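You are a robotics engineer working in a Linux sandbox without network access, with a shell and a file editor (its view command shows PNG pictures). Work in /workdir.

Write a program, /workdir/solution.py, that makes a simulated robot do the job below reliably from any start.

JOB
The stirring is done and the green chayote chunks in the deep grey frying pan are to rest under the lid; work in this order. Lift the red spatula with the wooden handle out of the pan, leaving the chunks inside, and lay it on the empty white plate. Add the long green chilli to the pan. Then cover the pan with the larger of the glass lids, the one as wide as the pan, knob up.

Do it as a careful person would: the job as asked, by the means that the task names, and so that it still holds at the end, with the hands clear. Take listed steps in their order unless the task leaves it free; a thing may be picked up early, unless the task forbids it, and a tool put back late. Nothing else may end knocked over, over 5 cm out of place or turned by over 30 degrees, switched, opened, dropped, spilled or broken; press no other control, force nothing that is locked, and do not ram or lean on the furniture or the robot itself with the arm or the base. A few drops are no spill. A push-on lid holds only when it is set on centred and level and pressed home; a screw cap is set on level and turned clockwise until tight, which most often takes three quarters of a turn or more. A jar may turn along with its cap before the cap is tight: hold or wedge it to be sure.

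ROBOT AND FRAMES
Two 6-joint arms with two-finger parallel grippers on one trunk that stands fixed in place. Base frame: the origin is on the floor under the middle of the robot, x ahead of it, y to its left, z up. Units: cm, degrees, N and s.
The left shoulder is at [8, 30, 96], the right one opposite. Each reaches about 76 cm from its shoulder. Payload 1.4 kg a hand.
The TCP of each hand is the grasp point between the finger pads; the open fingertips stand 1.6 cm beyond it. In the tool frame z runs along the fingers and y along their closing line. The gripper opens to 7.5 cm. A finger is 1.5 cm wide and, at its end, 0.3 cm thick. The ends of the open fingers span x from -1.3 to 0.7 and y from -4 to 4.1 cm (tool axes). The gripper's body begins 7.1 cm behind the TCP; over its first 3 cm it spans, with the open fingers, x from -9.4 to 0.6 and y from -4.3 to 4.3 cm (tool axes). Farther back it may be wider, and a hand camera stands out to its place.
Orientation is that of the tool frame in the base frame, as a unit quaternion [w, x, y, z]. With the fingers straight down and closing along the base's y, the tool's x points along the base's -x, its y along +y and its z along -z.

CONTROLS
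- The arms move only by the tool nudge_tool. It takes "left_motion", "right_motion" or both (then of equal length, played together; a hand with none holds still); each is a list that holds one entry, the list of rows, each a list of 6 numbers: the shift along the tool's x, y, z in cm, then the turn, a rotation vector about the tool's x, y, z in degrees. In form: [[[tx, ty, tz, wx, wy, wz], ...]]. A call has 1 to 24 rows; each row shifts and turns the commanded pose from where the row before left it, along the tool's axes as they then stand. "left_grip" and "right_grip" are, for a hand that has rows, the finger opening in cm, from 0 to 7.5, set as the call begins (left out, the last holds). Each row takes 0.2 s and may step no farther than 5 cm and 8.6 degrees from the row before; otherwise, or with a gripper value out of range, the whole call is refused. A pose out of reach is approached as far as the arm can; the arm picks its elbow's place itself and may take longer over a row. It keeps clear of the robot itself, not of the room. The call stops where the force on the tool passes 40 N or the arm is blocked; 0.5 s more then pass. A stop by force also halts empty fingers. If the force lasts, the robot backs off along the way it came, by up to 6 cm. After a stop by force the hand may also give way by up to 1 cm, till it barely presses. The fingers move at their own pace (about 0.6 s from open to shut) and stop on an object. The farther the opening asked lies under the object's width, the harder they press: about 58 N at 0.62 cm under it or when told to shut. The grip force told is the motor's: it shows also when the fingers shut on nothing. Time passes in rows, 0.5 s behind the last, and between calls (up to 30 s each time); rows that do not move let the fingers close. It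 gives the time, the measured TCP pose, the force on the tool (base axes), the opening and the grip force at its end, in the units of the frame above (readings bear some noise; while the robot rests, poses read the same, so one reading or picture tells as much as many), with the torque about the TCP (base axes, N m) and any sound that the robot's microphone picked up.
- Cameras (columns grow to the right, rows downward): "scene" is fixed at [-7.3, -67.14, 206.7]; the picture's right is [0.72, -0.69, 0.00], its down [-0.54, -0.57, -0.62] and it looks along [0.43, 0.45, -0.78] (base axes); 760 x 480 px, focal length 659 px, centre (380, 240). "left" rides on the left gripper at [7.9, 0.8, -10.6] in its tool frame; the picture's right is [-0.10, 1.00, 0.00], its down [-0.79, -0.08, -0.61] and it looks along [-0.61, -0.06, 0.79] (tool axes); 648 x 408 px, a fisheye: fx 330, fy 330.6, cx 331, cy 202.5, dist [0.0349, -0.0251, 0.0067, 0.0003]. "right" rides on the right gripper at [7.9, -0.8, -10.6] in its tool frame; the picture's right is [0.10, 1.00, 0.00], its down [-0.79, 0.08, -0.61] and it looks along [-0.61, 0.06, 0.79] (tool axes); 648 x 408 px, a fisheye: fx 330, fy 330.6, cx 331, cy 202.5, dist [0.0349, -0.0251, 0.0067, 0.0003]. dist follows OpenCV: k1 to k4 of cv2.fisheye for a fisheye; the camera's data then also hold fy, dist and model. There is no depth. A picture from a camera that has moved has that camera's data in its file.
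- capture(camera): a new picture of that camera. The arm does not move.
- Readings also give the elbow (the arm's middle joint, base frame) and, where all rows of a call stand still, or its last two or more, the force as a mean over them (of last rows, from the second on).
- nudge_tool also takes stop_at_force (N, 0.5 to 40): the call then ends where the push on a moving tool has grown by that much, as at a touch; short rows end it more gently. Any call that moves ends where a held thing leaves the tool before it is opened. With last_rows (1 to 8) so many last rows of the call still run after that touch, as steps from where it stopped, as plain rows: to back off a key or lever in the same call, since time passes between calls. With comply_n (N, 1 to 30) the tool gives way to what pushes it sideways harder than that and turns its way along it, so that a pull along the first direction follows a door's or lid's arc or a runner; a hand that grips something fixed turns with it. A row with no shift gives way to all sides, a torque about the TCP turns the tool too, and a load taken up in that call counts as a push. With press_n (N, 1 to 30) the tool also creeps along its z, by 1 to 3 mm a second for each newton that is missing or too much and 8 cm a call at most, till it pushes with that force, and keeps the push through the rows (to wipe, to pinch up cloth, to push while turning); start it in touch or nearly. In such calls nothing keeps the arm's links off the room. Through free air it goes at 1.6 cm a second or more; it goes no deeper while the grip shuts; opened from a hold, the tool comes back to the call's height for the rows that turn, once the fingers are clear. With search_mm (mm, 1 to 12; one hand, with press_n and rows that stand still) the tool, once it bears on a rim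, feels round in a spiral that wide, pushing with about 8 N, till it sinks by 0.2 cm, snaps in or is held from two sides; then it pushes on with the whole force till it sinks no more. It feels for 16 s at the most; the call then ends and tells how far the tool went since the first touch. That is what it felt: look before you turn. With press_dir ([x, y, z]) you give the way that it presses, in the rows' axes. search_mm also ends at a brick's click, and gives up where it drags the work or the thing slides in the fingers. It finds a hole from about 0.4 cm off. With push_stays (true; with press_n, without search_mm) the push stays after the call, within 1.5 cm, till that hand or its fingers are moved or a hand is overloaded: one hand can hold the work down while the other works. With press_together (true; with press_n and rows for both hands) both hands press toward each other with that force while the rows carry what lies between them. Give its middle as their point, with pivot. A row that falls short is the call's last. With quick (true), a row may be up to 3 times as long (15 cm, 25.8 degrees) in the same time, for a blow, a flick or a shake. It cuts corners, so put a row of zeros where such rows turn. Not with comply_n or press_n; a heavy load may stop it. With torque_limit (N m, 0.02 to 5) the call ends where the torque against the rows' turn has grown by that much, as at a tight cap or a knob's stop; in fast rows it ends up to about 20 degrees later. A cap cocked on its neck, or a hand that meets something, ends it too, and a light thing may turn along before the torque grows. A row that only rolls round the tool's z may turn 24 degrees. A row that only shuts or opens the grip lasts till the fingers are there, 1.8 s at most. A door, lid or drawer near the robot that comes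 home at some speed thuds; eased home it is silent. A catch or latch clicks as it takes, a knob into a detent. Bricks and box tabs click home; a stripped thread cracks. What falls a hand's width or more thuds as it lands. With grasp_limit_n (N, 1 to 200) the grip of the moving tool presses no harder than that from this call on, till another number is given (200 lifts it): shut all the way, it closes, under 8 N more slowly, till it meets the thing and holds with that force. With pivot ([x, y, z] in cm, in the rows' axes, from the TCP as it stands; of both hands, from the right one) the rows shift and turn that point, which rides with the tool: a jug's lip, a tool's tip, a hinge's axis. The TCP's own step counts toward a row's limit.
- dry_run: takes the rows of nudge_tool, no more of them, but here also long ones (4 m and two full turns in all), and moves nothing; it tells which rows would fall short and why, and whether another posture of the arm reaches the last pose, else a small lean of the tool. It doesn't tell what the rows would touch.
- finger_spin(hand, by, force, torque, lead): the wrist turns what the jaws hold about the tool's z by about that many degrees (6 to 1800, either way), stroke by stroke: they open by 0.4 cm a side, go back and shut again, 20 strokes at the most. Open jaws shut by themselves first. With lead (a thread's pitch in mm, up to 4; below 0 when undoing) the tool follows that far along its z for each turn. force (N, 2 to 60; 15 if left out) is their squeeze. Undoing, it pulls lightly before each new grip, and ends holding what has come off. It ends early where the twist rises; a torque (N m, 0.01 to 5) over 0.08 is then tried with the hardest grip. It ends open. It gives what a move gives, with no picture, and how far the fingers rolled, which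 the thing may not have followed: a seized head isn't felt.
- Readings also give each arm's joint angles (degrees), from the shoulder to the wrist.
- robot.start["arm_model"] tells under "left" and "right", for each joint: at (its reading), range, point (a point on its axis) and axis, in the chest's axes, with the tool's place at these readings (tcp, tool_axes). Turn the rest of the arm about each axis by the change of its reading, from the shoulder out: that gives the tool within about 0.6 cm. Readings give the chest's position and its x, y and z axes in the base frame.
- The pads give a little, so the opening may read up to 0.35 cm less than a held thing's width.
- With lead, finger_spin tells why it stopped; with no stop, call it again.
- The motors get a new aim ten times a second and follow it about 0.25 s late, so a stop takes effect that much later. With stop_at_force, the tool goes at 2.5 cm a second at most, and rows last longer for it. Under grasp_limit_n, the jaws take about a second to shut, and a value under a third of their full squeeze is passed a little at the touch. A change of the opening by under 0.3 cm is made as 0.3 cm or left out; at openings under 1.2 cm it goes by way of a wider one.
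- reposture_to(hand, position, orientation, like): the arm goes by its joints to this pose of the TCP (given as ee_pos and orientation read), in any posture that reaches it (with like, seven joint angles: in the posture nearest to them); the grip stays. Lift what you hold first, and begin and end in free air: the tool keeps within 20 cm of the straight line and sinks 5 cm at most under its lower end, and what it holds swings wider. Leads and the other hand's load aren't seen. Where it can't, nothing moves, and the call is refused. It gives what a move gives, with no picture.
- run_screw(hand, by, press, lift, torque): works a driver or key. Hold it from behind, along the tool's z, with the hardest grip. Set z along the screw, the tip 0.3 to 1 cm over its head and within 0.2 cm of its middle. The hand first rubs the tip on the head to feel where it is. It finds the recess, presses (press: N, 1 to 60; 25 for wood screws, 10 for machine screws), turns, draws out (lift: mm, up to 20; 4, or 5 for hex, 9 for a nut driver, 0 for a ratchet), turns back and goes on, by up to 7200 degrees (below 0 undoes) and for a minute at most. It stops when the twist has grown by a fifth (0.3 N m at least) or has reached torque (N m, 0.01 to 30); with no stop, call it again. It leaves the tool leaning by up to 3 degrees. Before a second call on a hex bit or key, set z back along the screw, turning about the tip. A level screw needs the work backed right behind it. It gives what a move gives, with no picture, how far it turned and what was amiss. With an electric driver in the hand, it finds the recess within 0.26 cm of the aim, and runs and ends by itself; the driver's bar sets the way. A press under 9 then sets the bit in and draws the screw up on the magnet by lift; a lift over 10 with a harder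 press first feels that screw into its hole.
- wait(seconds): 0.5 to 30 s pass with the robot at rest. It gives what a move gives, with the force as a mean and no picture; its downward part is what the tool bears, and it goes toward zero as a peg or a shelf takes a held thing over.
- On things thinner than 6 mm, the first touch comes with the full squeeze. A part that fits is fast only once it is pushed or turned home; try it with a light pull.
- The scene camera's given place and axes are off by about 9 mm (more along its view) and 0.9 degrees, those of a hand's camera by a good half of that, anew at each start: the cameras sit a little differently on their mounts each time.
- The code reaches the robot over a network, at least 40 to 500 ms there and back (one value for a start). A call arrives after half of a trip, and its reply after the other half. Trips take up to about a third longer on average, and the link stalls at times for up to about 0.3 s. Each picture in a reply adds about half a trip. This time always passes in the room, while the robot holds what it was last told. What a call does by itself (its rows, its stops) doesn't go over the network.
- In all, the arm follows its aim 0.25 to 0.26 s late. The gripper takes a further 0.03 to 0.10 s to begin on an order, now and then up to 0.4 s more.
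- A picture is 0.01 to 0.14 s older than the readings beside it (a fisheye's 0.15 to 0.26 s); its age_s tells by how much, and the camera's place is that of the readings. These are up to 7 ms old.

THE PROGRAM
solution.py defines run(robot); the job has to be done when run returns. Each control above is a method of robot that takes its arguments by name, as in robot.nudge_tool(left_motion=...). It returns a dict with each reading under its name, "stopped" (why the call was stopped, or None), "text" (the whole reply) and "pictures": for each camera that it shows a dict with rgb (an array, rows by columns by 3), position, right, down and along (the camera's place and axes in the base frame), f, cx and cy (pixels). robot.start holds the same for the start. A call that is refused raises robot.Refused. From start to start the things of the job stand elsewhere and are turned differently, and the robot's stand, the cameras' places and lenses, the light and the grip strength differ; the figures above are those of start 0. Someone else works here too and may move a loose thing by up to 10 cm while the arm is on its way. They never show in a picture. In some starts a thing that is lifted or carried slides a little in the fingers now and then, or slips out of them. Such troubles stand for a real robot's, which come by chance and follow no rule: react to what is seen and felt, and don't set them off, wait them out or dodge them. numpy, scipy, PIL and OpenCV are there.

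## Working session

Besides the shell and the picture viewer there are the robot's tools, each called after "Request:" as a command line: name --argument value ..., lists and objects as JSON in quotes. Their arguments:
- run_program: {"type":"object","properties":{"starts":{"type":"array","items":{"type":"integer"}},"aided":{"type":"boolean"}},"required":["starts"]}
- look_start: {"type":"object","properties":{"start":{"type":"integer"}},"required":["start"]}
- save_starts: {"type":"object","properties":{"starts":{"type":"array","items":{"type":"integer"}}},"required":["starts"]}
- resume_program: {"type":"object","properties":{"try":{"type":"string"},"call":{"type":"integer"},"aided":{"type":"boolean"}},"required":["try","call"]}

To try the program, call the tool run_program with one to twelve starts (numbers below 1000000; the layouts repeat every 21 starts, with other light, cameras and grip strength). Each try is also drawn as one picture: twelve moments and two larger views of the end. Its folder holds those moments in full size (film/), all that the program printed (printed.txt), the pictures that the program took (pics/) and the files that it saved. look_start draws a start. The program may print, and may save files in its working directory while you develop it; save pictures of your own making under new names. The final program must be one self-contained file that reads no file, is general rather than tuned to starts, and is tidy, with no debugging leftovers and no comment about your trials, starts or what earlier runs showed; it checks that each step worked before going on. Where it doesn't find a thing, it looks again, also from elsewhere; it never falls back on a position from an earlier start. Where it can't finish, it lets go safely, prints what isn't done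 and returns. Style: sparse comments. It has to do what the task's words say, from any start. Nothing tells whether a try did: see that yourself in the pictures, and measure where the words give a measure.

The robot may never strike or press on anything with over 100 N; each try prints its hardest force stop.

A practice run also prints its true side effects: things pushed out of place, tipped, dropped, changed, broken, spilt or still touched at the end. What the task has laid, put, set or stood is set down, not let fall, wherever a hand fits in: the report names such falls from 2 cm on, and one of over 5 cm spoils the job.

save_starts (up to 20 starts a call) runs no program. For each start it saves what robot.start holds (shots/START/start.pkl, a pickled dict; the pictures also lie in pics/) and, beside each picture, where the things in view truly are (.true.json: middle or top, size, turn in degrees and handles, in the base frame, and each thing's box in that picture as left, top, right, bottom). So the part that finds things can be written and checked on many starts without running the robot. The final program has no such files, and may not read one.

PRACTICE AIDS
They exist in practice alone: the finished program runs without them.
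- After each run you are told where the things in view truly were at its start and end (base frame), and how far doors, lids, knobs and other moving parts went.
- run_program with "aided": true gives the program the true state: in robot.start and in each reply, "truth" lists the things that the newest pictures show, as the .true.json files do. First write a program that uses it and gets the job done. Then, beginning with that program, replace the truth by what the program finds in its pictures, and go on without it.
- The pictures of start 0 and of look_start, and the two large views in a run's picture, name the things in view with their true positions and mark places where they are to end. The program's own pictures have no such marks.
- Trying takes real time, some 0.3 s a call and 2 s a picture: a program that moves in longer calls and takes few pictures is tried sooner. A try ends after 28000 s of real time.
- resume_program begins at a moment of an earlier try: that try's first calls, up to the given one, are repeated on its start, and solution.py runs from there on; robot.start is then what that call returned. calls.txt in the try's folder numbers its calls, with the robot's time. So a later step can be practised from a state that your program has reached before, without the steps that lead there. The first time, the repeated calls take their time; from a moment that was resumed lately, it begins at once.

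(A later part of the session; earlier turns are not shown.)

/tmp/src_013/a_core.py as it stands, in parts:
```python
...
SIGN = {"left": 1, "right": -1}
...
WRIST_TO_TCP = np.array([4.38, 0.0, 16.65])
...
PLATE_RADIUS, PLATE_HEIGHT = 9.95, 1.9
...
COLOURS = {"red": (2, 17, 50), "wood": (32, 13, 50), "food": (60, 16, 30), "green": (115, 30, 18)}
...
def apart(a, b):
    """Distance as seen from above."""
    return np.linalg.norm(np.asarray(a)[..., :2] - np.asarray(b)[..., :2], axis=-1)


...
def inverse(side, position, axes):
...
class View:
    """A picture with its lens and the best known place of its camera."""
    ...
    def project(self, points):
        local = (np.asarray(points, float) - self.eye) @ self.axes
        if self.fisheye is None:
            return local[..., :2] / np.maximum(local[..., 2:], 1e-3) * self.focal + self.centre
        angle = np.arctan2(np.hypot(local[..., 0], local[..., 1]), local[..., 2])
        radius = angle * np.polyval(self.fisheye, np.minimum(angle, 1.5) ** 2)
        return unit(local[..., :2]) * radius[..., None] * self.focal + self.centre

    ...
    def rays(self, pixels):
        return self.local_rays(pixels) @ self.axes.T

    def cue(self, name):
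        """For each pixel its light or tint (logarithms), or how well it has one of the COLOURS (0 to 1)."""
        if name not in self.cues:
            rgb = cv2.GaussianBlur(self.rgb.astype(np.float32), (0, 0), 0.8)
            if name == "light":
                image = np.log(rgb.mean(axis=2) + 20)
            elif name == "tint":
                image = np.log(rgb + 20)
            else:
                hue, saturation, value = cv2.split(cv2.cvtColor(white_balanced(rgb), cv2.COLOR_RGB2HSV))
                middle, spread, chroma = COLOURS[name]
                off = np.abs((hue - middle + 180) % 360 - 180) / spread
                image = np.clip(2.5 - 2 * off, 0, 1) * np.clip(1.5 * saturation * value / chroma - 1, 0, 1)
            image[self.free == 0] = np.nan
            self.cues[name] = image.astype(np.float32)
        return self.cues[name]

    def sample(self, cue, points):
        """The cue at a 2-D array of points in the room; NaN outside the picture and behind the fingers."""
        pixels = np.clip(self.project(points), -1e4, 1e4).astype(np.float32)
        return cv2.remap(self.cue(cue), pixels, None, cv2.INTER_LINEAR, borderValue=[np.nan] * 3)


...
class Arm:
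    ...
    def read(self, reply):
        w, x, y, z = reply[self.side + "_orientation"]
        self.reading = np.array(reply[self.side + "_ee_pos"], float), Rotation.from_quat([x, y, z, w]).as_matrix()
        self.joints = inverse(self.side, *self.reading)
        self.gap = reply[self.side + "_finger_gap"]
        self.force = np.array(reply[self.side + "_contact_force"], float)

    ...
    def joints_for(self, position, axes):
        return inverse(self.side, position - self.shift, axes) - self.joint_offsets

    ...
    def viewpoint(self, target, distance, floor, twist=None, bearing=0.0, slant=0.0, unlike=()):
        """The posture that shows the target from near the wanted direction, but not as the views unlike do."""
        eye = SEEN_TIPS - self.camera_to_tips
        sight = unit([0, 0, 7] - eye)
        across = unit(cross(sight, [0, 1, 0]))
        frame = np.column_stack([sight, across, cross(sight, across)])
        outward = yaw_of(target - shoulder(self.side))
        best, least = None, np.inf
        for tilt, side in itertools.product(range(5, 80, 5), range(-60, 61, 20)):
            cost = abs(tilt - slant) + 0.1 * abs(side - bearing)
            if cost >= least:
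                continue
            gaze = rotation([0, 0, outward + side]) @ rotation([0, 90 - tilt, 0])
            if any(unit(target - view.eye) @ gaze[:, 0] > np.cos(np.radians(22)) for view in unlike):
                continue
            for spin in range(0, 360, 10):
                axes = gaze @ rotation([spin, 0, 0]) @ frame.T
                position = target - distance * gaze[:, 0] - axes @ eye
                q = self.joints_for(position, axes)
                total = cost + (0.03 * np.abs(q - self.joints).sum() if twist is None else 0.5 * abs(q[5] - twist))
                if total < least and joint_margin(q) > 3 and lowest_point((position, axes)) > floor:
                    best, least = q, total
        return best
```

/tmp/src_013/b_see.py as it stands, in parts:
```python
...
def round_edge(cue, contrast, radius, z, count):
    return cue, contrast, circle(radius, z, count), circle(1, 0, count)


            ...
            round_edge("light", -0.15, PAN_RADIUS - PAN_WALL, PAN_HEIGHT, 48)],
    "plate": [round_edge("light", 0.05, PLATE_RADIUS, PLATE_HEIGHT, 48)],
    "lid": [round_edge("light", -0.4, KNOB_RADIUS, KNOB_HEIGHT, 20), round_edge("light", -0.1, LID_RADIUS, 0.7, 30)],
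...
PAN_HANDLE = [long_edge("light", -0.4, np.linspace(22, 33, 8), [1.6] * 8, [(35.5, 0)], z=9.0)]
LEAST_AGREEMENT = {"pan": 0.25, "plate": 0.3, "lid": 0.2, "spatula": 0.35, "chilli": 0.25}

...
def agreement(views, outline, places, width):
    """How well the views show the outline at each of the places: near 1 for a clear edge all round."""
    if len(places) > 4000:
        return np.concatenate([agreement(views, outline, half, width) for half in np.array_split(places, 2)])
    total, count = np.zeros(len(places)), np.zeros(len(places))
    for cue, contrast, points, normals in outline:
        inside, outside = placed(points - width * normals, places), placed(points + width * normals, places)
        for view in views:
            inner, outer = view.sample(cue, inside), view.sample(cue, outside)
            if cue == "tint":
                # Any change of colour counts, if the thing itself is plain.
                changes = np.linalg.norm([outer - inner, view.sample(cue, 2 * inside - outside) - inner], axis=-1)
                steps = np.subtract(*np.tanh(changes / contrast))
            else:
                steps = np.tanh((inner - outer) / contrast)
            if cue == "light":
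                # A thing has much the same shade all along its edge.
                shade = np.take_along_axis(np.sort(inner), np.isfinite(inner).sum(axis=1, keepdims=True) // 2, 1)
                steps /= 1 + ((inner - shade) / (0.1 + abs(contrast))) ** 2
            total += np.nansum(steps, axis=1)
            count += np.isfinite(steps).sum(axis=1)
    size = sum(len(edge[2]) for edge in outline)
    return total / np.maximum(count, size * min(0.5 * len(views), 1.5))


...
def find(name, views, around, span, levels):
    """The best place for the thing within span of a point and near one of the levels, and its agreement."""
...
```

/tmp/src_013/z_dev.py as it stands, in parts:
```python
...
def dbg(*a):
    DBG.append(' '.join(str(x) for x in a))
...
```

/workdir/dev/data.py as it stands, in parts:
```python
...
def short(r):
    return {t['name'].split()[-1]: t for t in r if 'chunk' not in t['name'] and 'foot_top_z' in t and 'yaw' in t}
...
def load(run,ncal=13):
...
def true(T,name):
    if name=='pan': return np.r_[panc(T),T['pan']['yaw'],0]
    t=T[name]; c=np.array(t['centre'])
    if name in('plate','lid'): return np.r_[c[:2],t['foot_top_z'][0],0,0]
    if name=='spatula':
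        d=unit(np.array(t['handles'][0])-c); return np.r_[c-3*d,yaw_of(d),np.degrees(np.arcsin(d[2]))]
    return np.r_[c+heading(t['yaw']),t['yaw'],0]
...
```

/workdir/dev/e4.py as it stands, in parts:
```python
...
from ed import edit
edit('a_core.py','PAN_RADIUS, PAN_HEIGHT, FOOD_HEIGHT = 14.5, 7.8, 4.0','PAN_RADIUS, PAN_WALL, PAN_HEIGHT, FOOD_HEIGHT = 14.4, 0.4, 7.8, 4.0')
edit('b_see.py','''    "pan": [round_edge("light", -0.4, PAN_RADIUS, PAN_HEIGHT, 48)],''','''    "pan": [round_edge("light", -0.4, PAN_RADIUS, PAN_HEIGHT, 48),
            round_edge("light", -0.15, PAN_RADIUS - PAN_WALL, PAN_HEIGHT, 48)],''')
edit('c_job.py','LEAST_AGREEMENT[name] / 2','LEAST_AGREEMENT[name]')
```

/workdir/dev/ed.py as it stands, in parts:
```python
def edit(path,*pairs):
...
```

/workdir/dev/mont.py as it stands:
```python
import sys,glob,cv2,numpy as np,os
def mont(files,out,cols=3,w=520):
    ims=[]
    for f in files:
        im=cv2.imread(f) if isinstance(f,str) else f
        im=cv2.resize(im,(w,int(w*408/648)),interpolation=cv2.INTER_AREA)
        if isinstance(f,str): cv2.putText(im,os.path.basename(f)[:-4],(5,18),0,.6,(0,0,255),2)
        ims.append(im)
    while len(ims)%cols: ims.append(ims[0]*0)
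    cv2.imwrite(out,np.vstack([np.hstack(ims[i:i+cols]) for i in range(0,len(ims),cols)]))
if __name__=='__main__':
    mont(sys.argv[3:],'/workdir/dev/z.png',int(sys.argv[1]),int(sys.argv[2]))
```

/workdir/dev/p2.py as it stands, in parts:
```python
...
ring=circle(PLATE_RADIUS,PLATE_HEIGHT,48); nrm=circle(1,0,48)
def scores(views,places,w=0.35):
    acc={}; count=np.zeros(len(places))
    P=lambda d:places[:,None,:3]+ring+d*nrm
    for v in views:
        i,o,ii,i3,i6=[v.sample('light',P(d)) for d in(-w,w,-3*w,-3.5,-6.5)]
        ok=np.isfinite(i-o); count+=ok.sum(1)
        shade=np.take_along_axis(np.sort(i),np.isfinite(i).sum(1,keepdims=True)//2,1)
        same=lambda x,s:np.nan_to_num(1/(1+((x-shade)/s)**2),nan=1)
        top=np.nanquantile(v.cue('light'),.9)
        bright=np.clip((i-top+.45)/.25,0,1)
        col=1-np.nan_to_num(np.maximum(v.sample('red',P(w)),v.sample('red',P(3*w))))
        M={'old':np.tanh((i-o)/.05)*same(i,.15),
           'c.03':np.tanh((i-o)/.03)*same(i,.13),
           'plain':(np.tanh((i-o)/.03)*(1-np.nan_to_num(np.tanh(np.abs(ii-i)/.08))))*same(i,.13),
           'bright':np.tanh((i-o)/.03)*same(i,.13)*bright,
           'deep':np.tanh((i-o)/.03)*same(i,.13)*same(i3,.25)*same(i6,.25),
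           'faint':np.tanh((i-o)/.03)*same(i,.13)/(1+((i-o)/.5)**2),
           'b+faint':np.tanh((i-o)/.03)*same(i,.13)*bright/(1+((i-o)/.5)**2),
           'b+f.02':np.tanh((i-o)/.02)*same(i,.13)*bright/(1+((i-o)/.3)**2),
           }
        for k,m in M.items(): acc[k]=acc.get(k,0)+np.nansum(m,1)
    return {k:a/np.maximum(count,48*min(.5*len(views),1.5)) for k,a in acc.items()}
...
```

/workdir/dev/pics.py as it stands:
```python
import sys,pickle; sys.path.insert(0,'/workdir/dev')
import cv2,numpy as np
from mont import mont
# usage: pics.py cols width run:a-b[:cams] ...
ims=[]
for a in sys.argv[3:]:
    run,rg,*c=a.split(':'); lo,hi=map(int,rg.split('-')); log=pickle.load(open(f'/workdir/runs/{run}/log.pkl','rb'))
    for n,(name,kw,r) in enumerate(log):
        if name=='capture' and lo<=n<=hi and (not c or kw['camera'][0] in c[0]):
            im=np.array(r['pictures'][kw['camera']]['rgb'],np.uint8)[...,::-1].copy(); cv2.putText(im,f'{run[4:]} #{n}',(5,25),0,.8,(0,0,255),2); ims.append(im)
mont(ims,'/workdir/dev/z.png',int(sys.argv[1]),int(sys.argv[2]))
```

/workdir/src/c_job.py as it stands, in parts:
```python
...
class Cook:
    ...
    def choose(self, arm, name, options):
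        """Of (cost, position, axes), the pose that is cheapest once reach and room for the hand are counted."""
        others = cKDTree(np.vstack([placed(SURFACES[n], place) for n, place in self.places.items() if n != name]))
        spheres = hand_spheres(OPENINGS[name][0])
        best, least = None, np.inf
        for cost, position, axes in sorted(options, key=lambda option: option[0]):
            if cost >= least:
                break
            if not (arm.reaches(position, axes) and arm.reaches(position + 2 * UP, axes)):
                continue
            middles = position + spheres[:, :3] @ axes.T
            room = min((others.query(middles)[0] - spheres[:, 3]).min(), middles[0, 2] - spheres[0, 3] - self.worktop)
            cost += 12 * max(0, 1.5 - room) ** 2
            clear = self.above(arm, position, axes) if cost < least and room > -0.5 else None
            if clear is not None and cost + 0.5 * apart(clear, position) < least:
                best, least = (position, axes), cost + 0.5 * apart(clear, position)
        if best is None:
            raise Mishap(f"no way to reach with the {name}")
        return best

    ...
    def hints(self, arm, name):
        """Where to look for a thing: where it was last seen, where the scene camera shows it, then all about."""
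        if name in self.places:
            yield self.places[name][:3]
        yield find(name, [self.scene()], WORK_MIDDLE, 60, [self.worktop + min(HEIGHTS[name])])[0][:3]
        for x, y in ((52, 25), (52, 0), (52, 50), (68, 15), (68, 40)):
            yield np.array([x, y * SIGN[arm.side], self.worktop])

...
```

```bash
cd /workdir && cat /tmp/a.txt; grep -l -E "leant|blocked" runs/*/dbg.txt; grep -h -E "leant|blocked" runs/*/dbg.txt | cut -c1-200; grep -E "^  #22[3-9]" runs/014_start24/dbg.txt | cut -c1-150; python - <<'E'
import sys; sys.path.insert(0,'/workdir/dev')
from data import *
log=pickle.load(open('/workdir/runs/014_start24/log.pkl','rb'))
for n in (222,225,227,230,233):
    r=log[n][2]; w,x,y,z=r['left_orientation']; A=Rotation.from_quat([x,y,z,w]).as_matrix(); p=np.array(r['left_ee_pos'])
    print(n,r['left_joint angles'],'elbow',r['left_elbow'],'wrist',p-A@WRIST_TO_TCP,'z',A[:,2], inverse('left',p,A))
print(log[225][2]['text'])
E
python dev/pics.py 3 640 014_start24:218-236 014_start24:15-18
```

```text
S   old       true [0.35 0.38 0.39 0.49] false [0.33 0.35 0.37 0.38] margin [0.04 0.08 0.09 0.1 ] 012_start12
S   c.03      true [0.4  0.42 0.43 0.53] false [0.4  0.43 0.44 0.45] margin [0.01 0.03 0.04 0.06] 012_start12
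S   plain     true [0.38 0.38 0.4  0.47] false [0.28 0.32 0.32 0.32] margin [0.09 0.1  0.1  0.1 ] 014_start24
S   bright    true [0.4  0.42 0.43 0.53] false [0.32 0.34 0.34 0.35] margin [0.08 0.09 0.14 0.15] 012_start12
S   deep      true [0.39 0.42 0.43 0.53] false [0.35 0.38 0.38 0.39] margin [0.06 0.08 0.1  0.11] 012_start12
S   faint     true [0.34 0.38 0.38 0.43] false [0.39 0.42 0.43 0.44] margin [-0.04 -0.03 -0.02 -0.01] 012_start12
S   b+faint   true [0.34 0.38 0.38 0.43] false [0.3  0.32 0.33 0.34] margin [0.04 0.05 0.08 0.08] 012_start12
S   b+f.02    true [0.34 0.36 0.36 0.4 ] false [0.33 0.36 0.37 0.38] margin [-0.01  0.02  0.03  0.03] 012_start12
runs/009_start3/dbg.txt
runs/010_start3/dbg.txt
runs/014_start24/dbg.txt
  #139 t276.0 l6 [51.3, 39.32, 113.15] F [-3 -9  0] g 7.51 0 the left forearm leant on something, up to 6 N 
  #142 t281.2 l12 [49.96, 25.7, 112.04] F [-3  1 -4] g 7.51 0 the left forearm leant on something, up to 6 N 
  #239 t474.8 l6 [51.16, 39.28, 113.05] F [ 3 -2  4] g 7.51 0 the left forearm leant on something, up to 8 N 
  #242 t480.2 l12 [50.18, 25.8, 112.06] F [5 2 5] g 7.51 0 the left forearm leant on something, up to 7 N 
  #225 t391.7 l5 [49.19, 38.55, 112.88] F [0 0 1] g 7.5 0 the left forearm leant on something, up to 10 N stops so far: 1 stopped in row 5 (left hand): the arm was blocked; the commanded pose is now t
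EXC move_lid Mishap('stopped in row 5 (left hand): the arm was blocked; the commanded pose is now the measured one')
  #224 capture left 
  #225 t391.7 l5 [49.19, 38.55, 112.88] F [0 0 1] g 7.5 0 the left forearm leant on something, up to 10 N stops so far: 1 stopped in row 5 (left hand)
  #226 t396.3 l20 [27.12, 32.98, 117.67] F [1 3 6] g 7.5 0 stops so far: 1 
  #227 t400.9 l19 [49.25, 31.35, 118.42] F [-6 -4 -8] g 7.5 0 stops so far: 1 
  #229 capture left 
222 [-16.7, 17.6, 0.0, 51.2, 83.8, 63.0, 114.1] elbow [15.59, 32.9, 121.19] wrist [ 38.62  39.78 129.08] z [ 0.52 -0.32 -0.79] [-16.68  17.66  51.03  83.9   62.95 114.19]
225 [-32.7, 28.7, 0.0, 59.2, 82.5, 35.0, 87.2] elbow [18.39, 37.9, 119.22] wrist [ 39.79  51.7  118.81] z [ 0.52 -0.64 -0.57] [-32.71  28.67  59.13  82.49  35.05  87.27]
227 [-16.7, 17.6, 0.0, 51.4, 83.1, 63.0, 113.9] elbow [15.58, 32.91, 121.2] wrist [ 38.72  39.83 129.08] z [ 0.53 -0.32 -0.79] [-16.71  17.74  51.    83.35  62.93 113.8 ]
230 [-32.8, 28.9, 0.0, 59.2, 82.4, 34.1, 86.2] elbow [18.41, 37.99, 119.1] wrist [ 39.81  51.81 118.66] z [ 0.53 -0.64 -0.55] [-32.83  28.82  59.24  82.38  34.14  86.24]
233 [0.3, 22.0, 0.0, 47.1, 84.4, 88.1, 93.1] elbow [17.89, 29.89, 120.48] wrist [ 41.95  29.76 128.23] z [ 0.45 -0.04 -0.89] [ 0.39 22.12 46.86 84.54 88.09 93.17]
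t: 391.7
left_ee_pos: [49.19, 38.55, 112.88]
left_orientation: [0.144, 0.746, -0.476, 0.443]
left_contact_force: [0.0, 0.5, 0.6]
left_wrist_torque: [-0.03, -0.01, 0.01]
left_finger_gap: 7.5
left_grip_force: 0.0
left_joint angles: [-32.7, 28.7, 0.0, 59.2, 82.5, 35.0, 87.2]
left_elbow: [18.39, 37.9, 119.22]
right_ee_pos: [27.15, -32.89, 118.0]
right_orientation: [0.372, 0.063, 0.926, -0.026]
right_contact_force: [0.7, 0.5, 0.5]
right_wrist_torque: [0.0, -0.04, 0.01]
right_finger_gap: 7.5
right_grip_force: 0.1
right_joint angles: [-7.6, -25.2, 0.0, 81.7, 79.7, 90.2, 0.1]
right_elbow: [-3.11, -28.8, 119.9]
left joints allow a turn about the tool's z of: [30.0, -30.0]
the left forearm leant on something, up to 10 N
chest position: [0.01, 0.01, 95.99]
chest axes: [[1.0, 0.0, 0.0], [0.0, 1.0, 0.0], [0.0, 0.0, 1.0]]
stops so far: 1
stopped in row 5 (left hand): the arm was blocked; the commanded pose is now the measured one
```

View /workdir/dev/z.png

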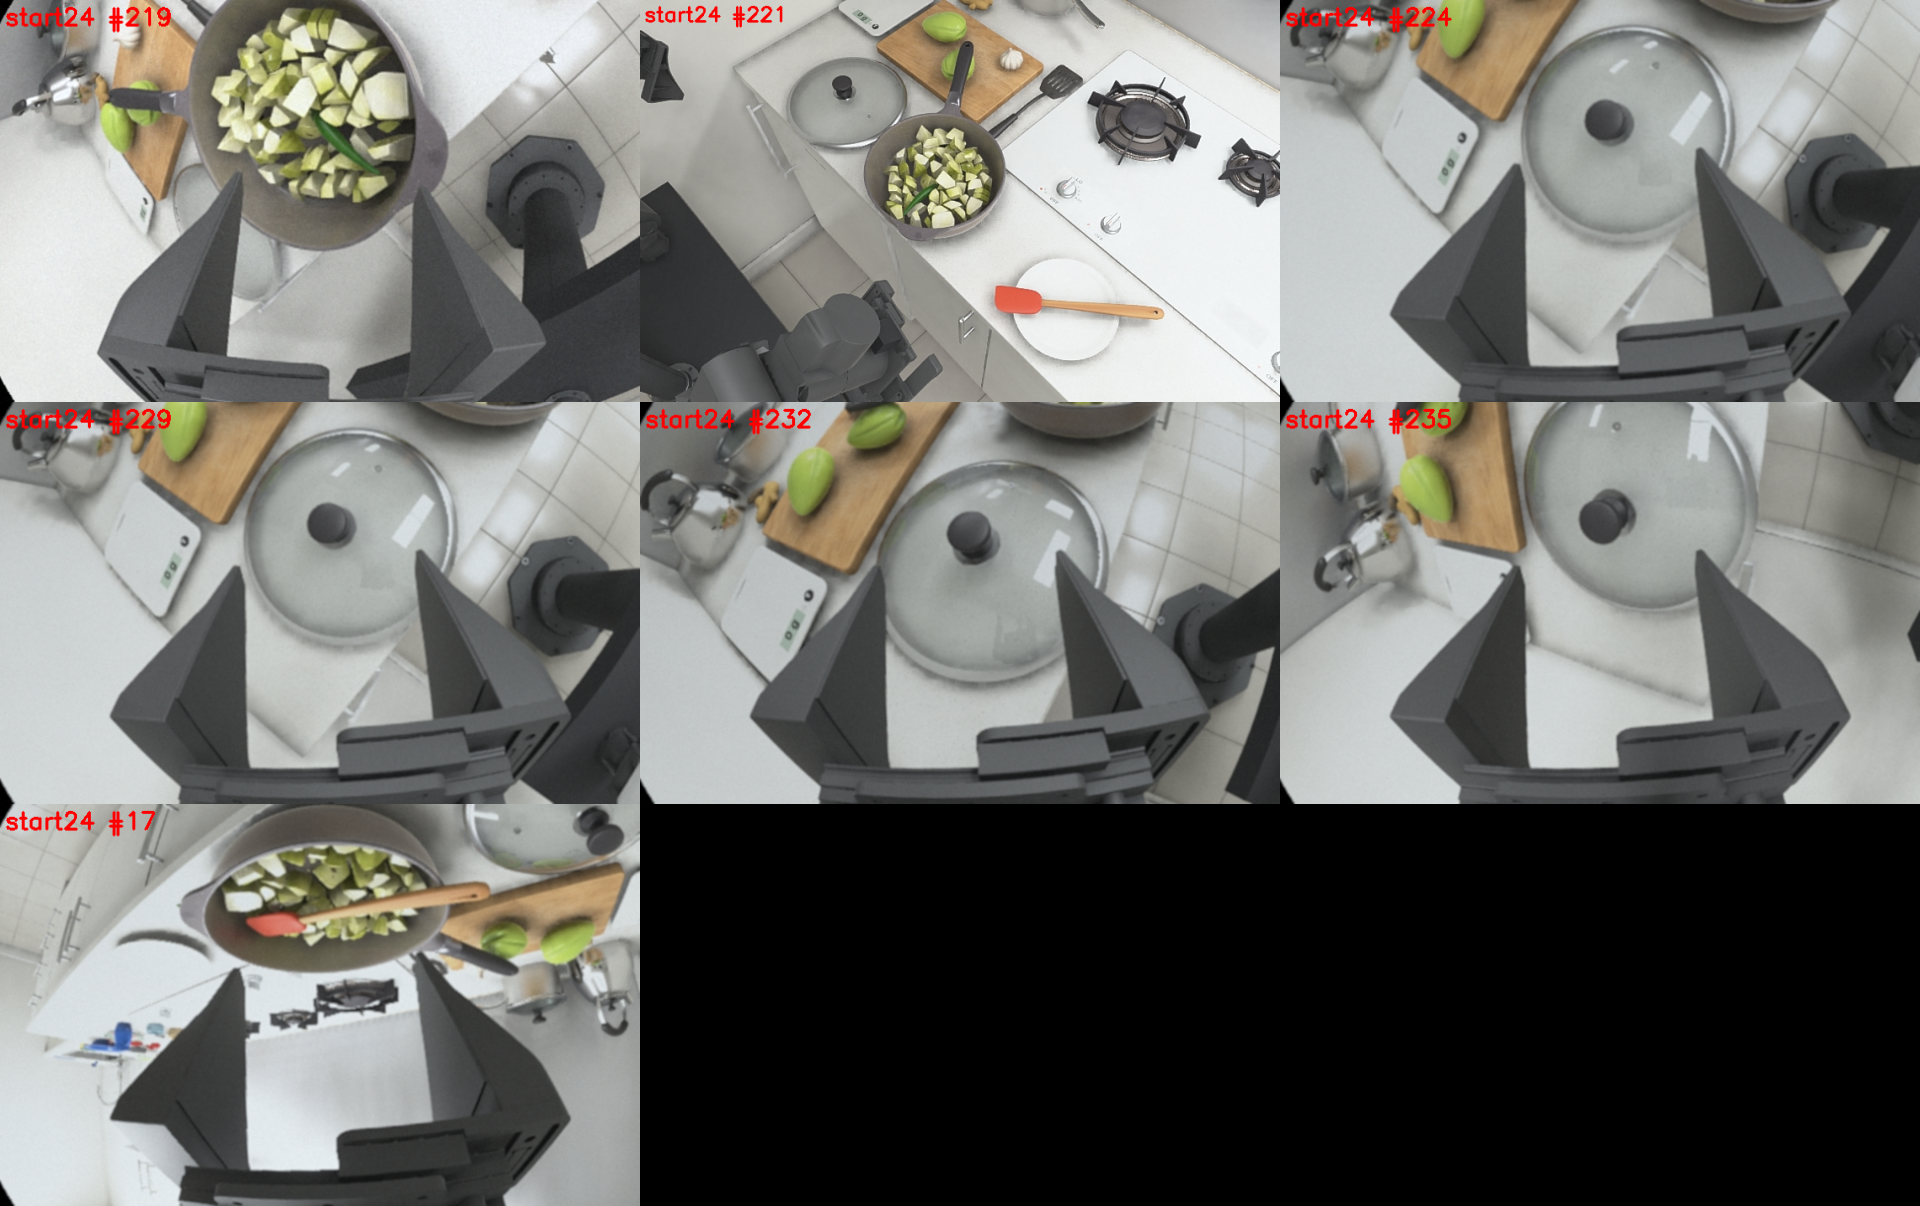

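```bash
cd /workdir && cat > dev/w1.py <<'E'
import sys; sys.path.insert(0,'/workdir/dev')
from data import *
for d in sorted(glob.glob(f'/workdir/runs/{sys.argv[1]}_*')):
    log=pickle.load(open(d+'/log.pkl','rb'))
    if d.endswith('014_start24'):
        v=View(log[221][2]['pictures']['scene']); r=v.rays([[113,79],[230,2]]); print('corner',v.eye+r*((90-v.eye[2])/r[:,2:]))
    T={}
    for _,_,r in log[::-1]: T.update(short(r.get('truth',[])))
    wall=T['pan']['centre'][1]-2.4+30+25.5; out=[]
    for n,(name,kw,r) in enumerate(log):
        if 'left_motion' in kw:
            w,x,y,z=r['left_orientation']; A=Rotation.from_quat([x,y,z,w]).as_matrix(); p=np.array(r['left_ee_pos'])
            out.append((round(float(wall-max(p[1],(p-A@WRIST_TO_TCP)[1],(p+A@[8.6,0,-11.6])[1])),1),n))
    print(d.split('/')[-1],sorted(out)[:4])
E
python dev/w1.py 014
```

```text
014_start17 [(10.1, 148), (25.4, 155), (25.5, 162), (25.6, 154)]
014_start21 [(11.5, 160), (11.6, 147), (25.5, 154), (25.7, 153)]
014_start22 [(9.2, 150), (9.2, 163), (19.2, 179), (19.2, 180)]
014_start23 [(10.3, 146), (25.6, 161), (25.7, 143), (25.7, 159)]
corner [[46.24 59.45 90.  ]
 [79.07 62.18 90.  ]]
014_start24 [(3.7, 230), (3.8, 225), (15.7, 222), (15.7, 227)]
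014_start27 [(5.4, 148), (14.3, 145), (22.4, 27), (22.5, 189)]
014_start28 [(9.0, 145), (25.4, 142), (25.4, 162), (25.5, 158)]
014_start30 [(9.4, 147), (24.7, 144), (25.1, 162), (25.2, 160)]
014_start31 [(8.5, 148), (24.5, 145), (25.1, 155), (25.1, 158)]
014_start32 [(13.4, 173), (13.5, 149), (24.6, 170), (24.7, 146)]
014_start33 [(32.5, 2), (32.5, 27), (35.1, 24), (35.4, 1)]
014_start34 [(6.8, 151), (10.0, 163), (18.2, 148), (22.8, 170)]
```

```bash
cd /workdir && python - <<'E'
s=open('dev/p2.py').read()
a=s.index("def scores"); b=s.index("R={}")
s=s[:a]+'''def white(v,drop,mask):
    k=f'w{drop}{mask}'
    if k not in v.cues:
        rgb=cv2.GaussianBlur(v.rgb.astype(np.float32),(0,0),.8); l=np.log(rgb.mean(2)+20)
        im=np.maximum(l,np.quantile(l,.9)-drop)
        if mask: im[cv2.dilate(np.ptp(rgb,axis=2),np.ones((7,7)))>60]=np.nan
        im[v.free==0]=np.nan; v.cues[k]=im.astype(np.float32)
    return k
def scores(views,places,w=0.35):
    acc={}; count={}
    P=lambda d:places[:,None,:3]+ring+d*nrm
    for v in views:
      px=[np.clip(v.project(P(d)),-1e4,1e4).astype(np.float32) for d in(-w,w,-3*w)]
      for drop,mask in ((.35,0),(.35,1),(.25,1)):
        c=white(v,drop,mask)
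        i,o,ii=[cv2.remap(v.cues[c],p,None,cv2.INTER_LINEAR,borderValue=[np.nan]*3) for p in px]
        shade=np.take_along_axis(np.sort(i),np.isfinite(i).sum(1,keepdims=True)//2,1)
        same=1/(1+((i-shade)/.13)**2)
        M={'mul':np.tanh((i-o)/.03)*(1-np.tanh(np.abs(ii-i)/.08))*same,
           'mulns':np.tanh((i-o)/.03)*(1-np.tanh(np.abs(ii-i)/.08)),
           'mul3':np.tanh((i-o)/.03)*(1-np.tanh(np.abs(ii-i)/.03)),
           'tint':np.tanh(np.abs(i-o)/.03)-np.tanh(np.abs(ii-i)/.03),
           'sub':np.tanh((i-o)/.03)-np.tanh(np.abs(ii-i)/.03),
           }
        for k,m in M.items(): k=c+k; acc[k]=acc.get(k,0)+np.nansum(m,1); count[k]=count.get(k,0)+np.isfinite(m).sum(1)
    return {k:a/np.maximum(count[k],48*min(.5*len(views),1.5)) for k,a in acc.items()}
'''+s[b:].replace('{k:9}','{k:12}')
open('dev/p3.py','w').write(s)
E
(python dev/p3.py S > /tmp/a.txt; touch /tmp/done) & python dev/p3.py s,r,rrr; wait; cat /tmp/a.txt
```

```text
s   w0.350mul    true [0.44 0.46 0.47 0.88] false [0.27 0.38 0.39 0.43] margin [0.06 0.1  0.11 0.14] 014_start33
s   w0.350mulns  true [0.44 0.46 0.48 0.88] false [0.3  0.39 0.4  0.46] margin [0.04 0.06 0.1  0.13] 014_start33
s   w0.350mul3   true [0.4  0.4  0.42 0.76] false [0.23 0.32 0.32 0.32] margin [0.08 0.13 0.16 0.18] 014_start33
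s   w0.350tint   true [0.32 0.33 0.36 0.76] false [0.27 0.33 0.34 0.37] margin [0.   0.08 0.09 0.1 ] 013_start25
s   w0.350sub    true [0.24 0.25 0.25 0.76] false [0.12 0.18 0.2  0.21] margin [0.05 0.12 0.17 0.2 ] 013_start25
s   w0.351mul    true [0.44 0.46 0.47 0.88] false [0.34 0.38 0.39 0.43] margin [0.06 0.1  0.11 0.14] 014_start33
s   w0.351mulns  true [0.44 0.46 0.48 0.88] false [0.37 0.4  0.42 0.46] margin [0.04 0.06 0.1  0.11] 014_start33
s   w0.351mul3   true [0.4  0.4  0.42 0.76] false [0.26 0.32 0.32 0.32] margin [0.08 0.13 0.15 0.16] 014_start33
s   w0.351tint   true [0.32 0.33 0.36 0.76] false [0.32 0.37 0.38 0.41] margin [0.   0.   0.01 0.05] 013_start25
s   w0.351sub    true [0.24 0.25 0.25 0.76] false [0.14 0.19 0.2  0.21] margin [0.05 0.09 0.13 0.2 ] 013_start25
s   w0.251mul    true [0.44 0.46 0.47 0.88] false [0.33 0.37 0.37 0.37] margin [0.13 0.14 0.15 0.17] 014_start33
s   w0.251mulns  true [0.44 0.46 0.48 0.88] false [0.35 0.38 0.38 0.4 ] margin [0.12 0.14 0.15 0.15] 014_start33
s   w0.251mul3   true [0.4  0.4  0.42 0.76] false [0.25 0.29 0.29 0.3 ] margin [0.13 0.17 0.17 0.18] 014_start33
s   w0.251tint   true [0.33 0.37 0.37 0.76] false [0.29 0.36 0.37 0.45] margin [-0.12  0.06  0.07  0.07] 013_start25
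s   w0.251sub    true [0.22 0.24 0.25 0.76] false [0.14 0.17 0.17 0.21] margin [0.05 0.09 0.11 0.17] 013_start25
rrr w0.350mul    true [0.39 0.42 0.42 0.54] false [0.24 0.31 0.31 0.32] margin [0.15 0.15 0.16 0.2 ] 012_start10
rrr w0.350mulns  true [0.4  0.41 0.42 0.55] false [0.26 0.32 0.32 0.32] margin [0.15 0.15 0.15 0.17] 012_start9
rrr w0.350mul3   true [0.35 0.36 0.38 0.47] false [0.18 0.24 0.24 0.24] margin [0.12 0.15 0.17 0.19] 012_start10
rrr w0.350tint   true [0.34 0.34 0.36 0.47] false [0.18 0.22 0.23 0.27] margin [0.12 0.14 0.16 0.16] 014_start24
rrr w0.350sub    true [0.18 0.24 0.29 0.42] false [0.09 0.15 0.16 0.18] margin [0.11 0.18 0.18 0.19] 012_start12
rrr w0.351mul    true [0.46 0.46 0.49 0.59] false [0.23 0.3  0.31 0.31] margin [0.21 0.23 0.23 0.23] 012_start10
rrr w0.351mulns  true [0.46 0.48 0.49 0.6 ] false [0.25 0.32 0.32 0.32] margin [0.19 0.22 0.22 0.23] 013_start62
rrr w0.351mul3   true [0.42 0.42 0.42 0.52] false [0.18 0.23 0.24 0.24] margin [0.18 0.22 0.24 0.24] 012_start10
rrr w0.351tint   true [0.39 0.39 0.39 0.51] false [0.17 0.21 0.22 0.24] margin [0.23 0.23 0.23 0.24] 013_start62
rrr w0.351sub    true [0.22 0.24 0.29 0.47] false [0.08 0.13 0.13 0.14] margin [0.14 0.19 0.22 0.26] 012_start12
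rrr w0.251mul    true [0.46 0.46 0.49 0.59] false [0.23 0.3  0.3  0.31] margin [0.22 0.23 0.23 0.23] 012_start10
rrr w0.251mulns  true [0.46 0.48 0.49 0.6 ] false [0.25 0.31 0.31 0.32] margin [0.21 0.21 0.22 0.22] 012_start9
rrr w0.251mul3   true [0.42 0.42 0.42 0.52] false [0.18 0.23 0.23 0.23] margin [0.19 0.23 0.23 0.25] 012_start10
rrr w0.251tint   true [0.39 0.39 0.39 0.51] false [0.17 0.22 0.22 0.23] margin [0.22 0.23 0.24 0.24] 012_start12
rrr w0.251sub    true [0.22 0.24 0.29 0.47] false [0.08 0.14 0.14 0.15] margin [0.14 0.17 0.22 0.26] 012_start12
r   w0.350mul    true [0.13 0.14 0.19 0.4 ] false [0.25 0.31 0.33 0.4 ] margin [-0.11 -0.08 -0.04  0.  ] 014_start30
r   w0.350mulns  true [0.13 0.14 0.19 0.41] false [0.26 0.34 0.37 0.41] margin [-0.12 -0.11 -0.08 -0.04] 014_start30
r   w0.350mul3   true [0.13 0.13 0.17 0.34] false [0.22 0.27 0.29 0.29] margin [-0.09 -0.09 -0.08 -0.05] 013_start37
r   w0.350tint   true [0.18 0.19 0.26 0.37] false [0.32 0.4  0.41 0.45] margin [-0.2  -0.09 -0.08 -0.08] 014_start30
r   w0.350sub    true [-0.08 -0.02  0.    0.29] false [0.15 0.19 0.2  0.2 ] margin [-0.26 -0.19 -0.17 -0.1 ] 014_start22
r   w0.351mul    true [0.13 0.16 0.19 0.41] false [0.24 0.29 0.3  0.33] margin [-0.11 -0.07 -0.06  0.01] 014_start30
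r   w0.351mulns  true [0.13 0.16 0.19 0.42] false [0.25 0.3  0.32 0.34] margin [-0.11 -0.09 -0.06 -0.  ] 014_start30
r   w0.351mul3   true [0.13 0.15 0.17 0.36] false [0.21 0.24 0.24 0.29] margin [-0.09 -0.06 -0.05 -0.  ] 014_start30
r   w0.351tint   true [0.18 0.18 0.26 0.37] false [0.21 0.25 0.25 0.26] margin [-0.04 -0.    0.04  0.09] 014_start30
r   w0.351sub    true [-0.08  0.    0.04  0.29] false [0.13 0.2  0.22 0.24] margin [-0.2  -0.13 -0.12 -0.09] 014_start22
r   w0.251mul    true [0.13 0.16 0.19 0.41] false [0.24 0.29 0.3  0.33] margin [-0.11 -0.07 -0.06  0.01] 014_start30
r   w0.251mulns  true [0.13 0.16 0.19 0.42] false [0.25 0.29 0.31 0.34] margin [-0.11 -0.09 -0.06 -0.  ] 014_start30
r   w0.251mul3   true [0.13 0.15 0.17 0.36] false [0.21 0.24 0.24 0.29] margin [-0.09 -0.06 -0.05 -0.  ] 014_start30
r   w0.251tint   true [0.18 0.18 0.26 0.37] false [0.21 0.25 0.26 0.28] margin [-0.04 -0.    0.04  0.09] 014_start30
r   w0.251sub    true [-0.08  0.    0.04  0.29] false [0.13 0.2  0.22 0.24] margin [-0.2  -0.13 -0.12 -0.09] 014_start22
S   w0.350mul    true [0.38 0.38 0.4  0.47] false [0.24 0.3  0.3  0.3 ] margin [0.11 0.13 0.14 0.15] 012_start12
S   w0.350mulns  true [0.38 0.38 0.4  0.47] false [0.26 0.31 0.32 0.33] margin [0.11 0.12 0.13 0.13] 012_start12
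S   w0.350mul3   true [0.34 0.35 0.36 0.42] false [0.19 0.23 0.23 0.25] margin [0.13 0.16 0.17 0.17] 012_start12
S   w0.350tint   true [0.3  0.32 0.33 0.41] false [0.19 0.22 0.22 0.23] margin [0.12 0.12 0.15 0.15] 012_start12
S   w0.350sub    true [0.18 0.25 0.26 0.37] false [0.05 0.07 0.07 0.09] margin [0.09 0.19 0.22 0.24] 012_start12
S   w0.351mul    true [0.38 0.38 0.4  0.47] false [0.29 0.32 0.33 0.33] margin [0.09 0.09 0.12 0.12] 012_start12
S   w0.351mulns  true [0.38 0.38 0.4  0.47] false [0.3  0.34 0.35 0.36] margin [0.08 0.08 0.08 0.1 ] 014_start33
S   w0.351mul3   true [0.34 0.35 0.36 0.42] false [0.21 0.25 0.25 0.26] margin [0.11 0.12 0.15 0.15] 012_start12
S   w0.351tint   true [0.3  0.32 0.33 0.41] false [0.19 0.23 0.25 0.26] margin [0.09 0.12 0.14 0.14] 012_start12
S   w0.351sub    true [0.18 0.25 0.26 0.37] false [0.07 0.1  0.13 0.15] margin [0.09 0.16 0.19 0.2 ] 012_start12
S   w0.251mul    true [0.38 0.38 0.4  0.47] false [0.26 0.31 0.32 0.33] margin [0.12 0.12 0.12 0.14] 014_start24
S   w0.251mulns  true [0.38 0.38 0.4  0.47] false [0.27 0.32 0.32 0.34] margin [0.1  0.12 0.12 0.13] 012_start10
S   w0.251mul3   true [0.34 0.35 0.36 0.42] false [0.2  0.22 0.24 0.25] margin [0.15 0.15 0.16 0.16] 013_start26
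S   w0.251tint   true [0.27 0.31 0.32 0.41] false [0.19 0.22 0.23 0.25] margin [0.09 0.12 0.13 0.14] 012_start12
S   w0.251sub    true [0.19 0.24 0.26 0.37] false [0.07 0.12 0.13 0.15] margin [0.1  0.16 0.17 0.2 ] 012_start12
```

```bash
cd /workdir && python - <<'E'
import sys; sys.path.insert(0,'dev')
from ed import edit
edit('a_core.py',
'''"""For each pixel its light or tint (logarithms), or how well it has one of the COLOURS (0 to 1)."""''',
'''"""For each pixel its light, tint or whiteness (logarithms), or how well it has one of the COLOURS (0 to 1)."""''',
'''                image = np.log(rgb + 20)
''','''                image = np.log(rgb + 20)
            elif name == "white":
                image = np.log(rgb.mean(axis=2) + 20)
                image = np.maximum(image, np.quantile(image, 0.9) - 0.25)
                image[cv2.dilate(np.ptp(rgb, axis=2), np.ones((7, 7))) > 60] = np.nan
''',
'''        best, least = None, np.inf
        for tilt, side in''','''        # The hand keeps off the other arm, and off any wall beside the target.
        hand, outermost = np.array([np.zeros(3), eye, -WRIST_TO_TCP]), np.clip(SIGN[self.side] * target[1], 30, 40) + 8
        best, least = None, np.inf
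        for tilt, side in''',
'''                q = self.joints_for(position, axes)
                total =''','''                sideways = SIGN[self.side] * (position[1] + hand @ axes[1])
                if sideways.min() < -REACH_ACROSS or sideways.max() > outermost:
                    continue
                q = self.joints_for(position, axes)
                total =''',
"GIVE = ","REACH_ACROSS = 16\nGIVE = ")
edit('b_see.py',
'round_edge("light", 0.05, PLATE_RADIUS','round_edge("white", 0.03, PLATE_RADIUS',
'"plate": 0.3,','"plate": 0.33,',
('            if cue == "tint":','                # A thing has much'),
'''            steps = np.tanh((inner - outer) / contrast)
            if cue == "tint":
                # Any change of colour counts, if the thing itself is plain.
                changes = np.linalg.norm([outer - inner, view.sample(cue, 2 * inside - outside) - inner], axis=-1)
                steps = np.subtract(*np.tanh(changes / contrast))
            if cue == "white":
                steps *= 1 - np.tanh(np.abs(view.sample(cue, 2 * inside - outside) - inner) / contrast)
            if cue in ("light", "white"):
''')
edit('c_job.py',"((52, 25), (52, 0), (52, 50), (68, 15), (68, 40))","((52, 20), (52, 40), (52, 0), (68, 10), (68, 35))")
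E
cat > dev/p4.py <<'E'
import sys; sys.path.insert(0,'/workdir/dev')
from data import *
D=pickle.load(open('/tmp/plate.pkl','rb'))
for run,sets in D.items():
    o=run[1:]
    for kind,vs in sets:
        t=true(vs[0].T,'plate'); pan=true(vs[0].T,'pan')
        a,sp={'S':(pan,60),'s':([55,0],60),'rrr':(t+[3.3,-4.6,0,0,0],25),'r':(t+[.3,-.3,0,0,0],13)}[kind]
        p,s=find('plate',vs,a,sp,[90.]); o+=f' | {kind} {s:.2f} {apart(p,t):.1f}'
        for v in vs: v.cues={}
    print(o)
E
python dev/p4.py
```

```text
12_start10 | S 0.35 0.6 | s 0.54 4.0 | rrr 0.45 0.8 | r 0.39 0.7 | rrr 0.40 0.6
12_start11 | S 0.44 0.4 | s 0.83 1.2 | rrr 0.46 0.6 | r 0.32 0.7 | rrr 0.50 0.5
12_start12 | S 0.32 0.3 | s 0.43 0.7 | rrr 0.37 0.7 | r 0.43 1.0 | rrr 0.37 0.8
12_start13 | S 0.44 0.5 | s 0.76 1.2 | rrr 0.51 0.4 | r 0.33 0.9 | rrr 0.47 0.4
12_start14 | S 0.49 0.5 | s 0.53 1.2 | rrr 0.55 0.6 | r 0.39 1.1 | rrr 0.53 0.6
12_start15 | S 0.54 0.5 | s 0.82 2.2 | rrr 0.60 0.5 | r 0.35 0.4 | rrr 0.52 0.5
12_start2 | S 0.47 0.9 | s 0.55 0.6 | rrr 0.49 0.6 | r 0.37 0.4 | rrr 0.53 0.5
12_start6 | S 0.36 0.4 | s 0.60 2.2 | rrr 0.48 0.3 | r 0.33 0.5 | rrr 0.44 0.3
12_start7 | S 0.47 0.5 | s 0.67 2.6 | rrr 0.45 0.5 | r 0.26 5.4 | rrr 0.45 0.3
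12_start9 | S 0.45 0.4 | s 0.35 1.8 | rrr 0.45 0.5 | r 0.40 0.5 | rrr 0.44 0.5
13_start18 | S 0.42 0.5 | s 0.41 1.5 | rrr 0.42 0.7 | r 0.18 8.6 | rrr 0.36 0.8
13_start19 | S 0.41 0.5 | s 0.79 0.5 | rrr 0.49 0.6 | r 0.36 0.8 | rrr 0.48 0.5
13_start22 | S 0.38 0.6 | s 0.72 1.3 | rrr 0.48 0.6 | r 0.18 2.6 | rrr 0.44 0.6
13_start25 | S 0.42 0.6 | s 0.39 2.6 | rrr 0.45 0.6 | r 0.31 0.5 | rrr 0.49 0.6
13_start26 | S 0.37 0.6 | s 0.50 1.4 | rrr 0.43 0.5 | r 0.30 0.7 | rrr 0.43 0.4
13_start29 | S 0.45 0.6 | s 0.79 0.7 | rrr 0.40 0.6 | r 0.15 0.7 | rrr 0.41 0.5
13_start37 | S 0.44 0.6 | s 0.85 3.0 | rrr 0.51 0.6 | r 0.17 2.0 | rrr 0.49 0.5
13_start45 | S 0.36 0.6 | s 0.72 2.0 | rrr 0.56 0.3 | r 0.37 0.1 | rrr 0.52 0.3
13_start62 | S 0.33 0.1 | s 0.77 0.8 | rrr 0.37 0.5 | r 0.41 0.6 | rrr 0.37 0.4
14_start17 | S 0.38 0.8 | s 0.72 3.0 | rrr 0.46 0.5 | r 0.30 0.3 | rrr 0.41 0.5
14_start21 | S 0.46 0.5 | s 0.41 1.9 | rrr 0.38 0.6 | r 0.20 0.4 | rrr 0.37 0.4
14_start22 | S 0.36 0.7 | s 0.79 1.0 | rrr 0.51 0.6 | r 0.18 8.6 | rrr 0.42 0.6
14_start23 | S 0.43 0.6 | s 0.85 0.7 | rrr 0.48 0.5 | r 0.37 0.4 | rrr 0.52 0.4
14_start24 | S 0.35 0.4 | s 0.82 1.0 | rrr 0.48 0.5 | rrr 0.43 0.5 | rrr 0.45 0.5 | r 0.12 9.7 | rrr 0.50 0.4
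14_start27 | S 0.34 0.4 | s 0.45 0.6 | rrr 0.43 0.4 | r 0.15 12.5 | rrr 0.51 0.4
14_start28 | S 0.47 0.4 | s 0.82 1.3 | rrr 0.46 0.3 | r 0.32 0.1 | rrr 0.50 0.3
14_start30 | S 0.50 0.4 | s 0.44 1.6 | rrr 0.51 0.4 | r 0.20 2.1 | rrr 0.48 0.5
14_start31 | S 0.38 0.5 | s 0.75 0.8 | rrr 0.46 0.7 | r 0.18 0.9 | rrr 0.46 0.4
14_start32 | S 0.37 0.9 | s 0.41 0.9 | rrr 0.54 0.8 | r 0.34 0.7 | rrr 0.48 0.7
14_start33 | S 0.31 0.1 | s 0.38 1.2
14_start34 | S 0.48 0.5 | s 0.79 0.8 | rrr 0.43 0.1 | r 0.31 1.1 | r 0.38 0.1 | rrr 0.52 0.3
```

```bash
cd /workdir && sed -i 's/"plate": 0.33,/"plate": 0.3,/' src/b_see.py && cat > dev/finds.py <<'E'
import sys,glob,re,numpy as np
np.set_printoptions(precision=2,suppress=True)
R={}
for d in sorted(glob.glob(f'/workdir/runs/{sys.argv[1]}_*')):
    ph=''
    for l in open(d+'/dbg.txt'):
        if l.startswith('> ') and l.split()[1] not in('take','lower','let_go','recover'): ph=l.split()[1]
        m=re.match(r'FIND (\w+) (\w+) \[.*\] score (\S+) err \[(.*)\]',l)
        if m:
            e=np.array(m[4].split(),float); R.setdefault((ph,m[1],m[2][:4]),[]).append((float(m[3]),np.hypot(*e[:2]),abs(e[2]),d.split('/')[-1]))
for k,L in R.items():
    a=np.array([l[:3] for l in L]); print(k,len(a),'score',np.sort(a[:,0])[:3],'xy',np.sort(a[:,1])[-3:],'z',np.sort(a[:,2])[-2:],L[a[:,0].argmin()][3],L[a[:,1].argmax()][3])
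E
python dev/finds.py '01[234]'
```

```text
('survey', 'pan', 'llll') 32 score [0.38 0.39 0.4 ] xy [0.62 0.66 1.2 ] z [0.44 0.56] 012_start12 012_start6
('survey', 'plate', 'llll') 32 score [0.27 0.34 0.34] xy [ 0.97 73.85 96.98] z [0.44 0.56] 012_start6 012_start6
('survey', 'lid', 'llll') 32 score [0.25 0.25 0.27] xy [0.74 0.89 3.45] z [1.12 1.56] 012_start6 012_start6
('survey', 'chilli', 'llll') 32 score [0.43 0.45 0.46] xy [0.44 0.46 0.58] z [0.85 0.91] 012_start7 012_start2
('survey', 'spatula', 'llll') 32 score [0.66 0.73 0.74] xy [0.41 0.5  0.57] z [0.45 0.47] 012_start6 012_start6
('move_spatula', 'plate', 'rrr') 41 score [0.24 0.25 0.25] xy [93.94 94.   94.32] z [0.44 0.56] 014_start33 014_start33
('move_spatula', 'spatula', 'rrr') 34 score [0.6  0.61 0.68] xy [0.57 0.57 0.8 ] z [0.62 0.67] 014_start24 012_start6
('spatula_on_plate', 'spatula', 'rrr') 31 score [0.68 0.76 0.84] xy [0.62 0.63 0.67] z [0.54 0.6 ] 014_start32 012_start10
('spatula_on_plate', 'plate', 'rrr') 31 score [0.37 0.41 0.43] xy [0.56 0.58 0.74] z [0.44 0.56] 012_start9 012_start12
('move_chilli', 'chilli', 'rrr') 31 score [0.74 0.81 0.82] xy [0.4  0.44 0.44] z [0.29 0.29] 014_start24 014_start17
('chilli_in_pan', 'chilli', 'rrr') 31 score [0.74 0.74 0.74] xy [0.63 0.84 0.98] z [1.   1.24] 012_start13 012_start15
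('move_lid', 'lid', 'lll') 44 score [0.36 0.37 0.4 ] xy [0.73 0.73 0.82] z [0.38 0.5 ] 012_start9 014_start34
('lid_on_pan', 'lid', 'lll') 31 score [0.31 0.32 0.32] xy [0.75 0.77 0.79] z [0.56 0.58] 013_start18 014_start34
('move_spatula', 'plate', 's') 9 score [0.4 0.4 0.4] xy [78.52 78.54 78.6 ] z [0.12 0.56] 014_start33 014_start33
('move_spatula', 'plate', 'r') 6 score [0.2  0.25 0.26] xy [ 9.52 11.   14.1 ] z [0.12 0.12] 014_start22 014_start30
```

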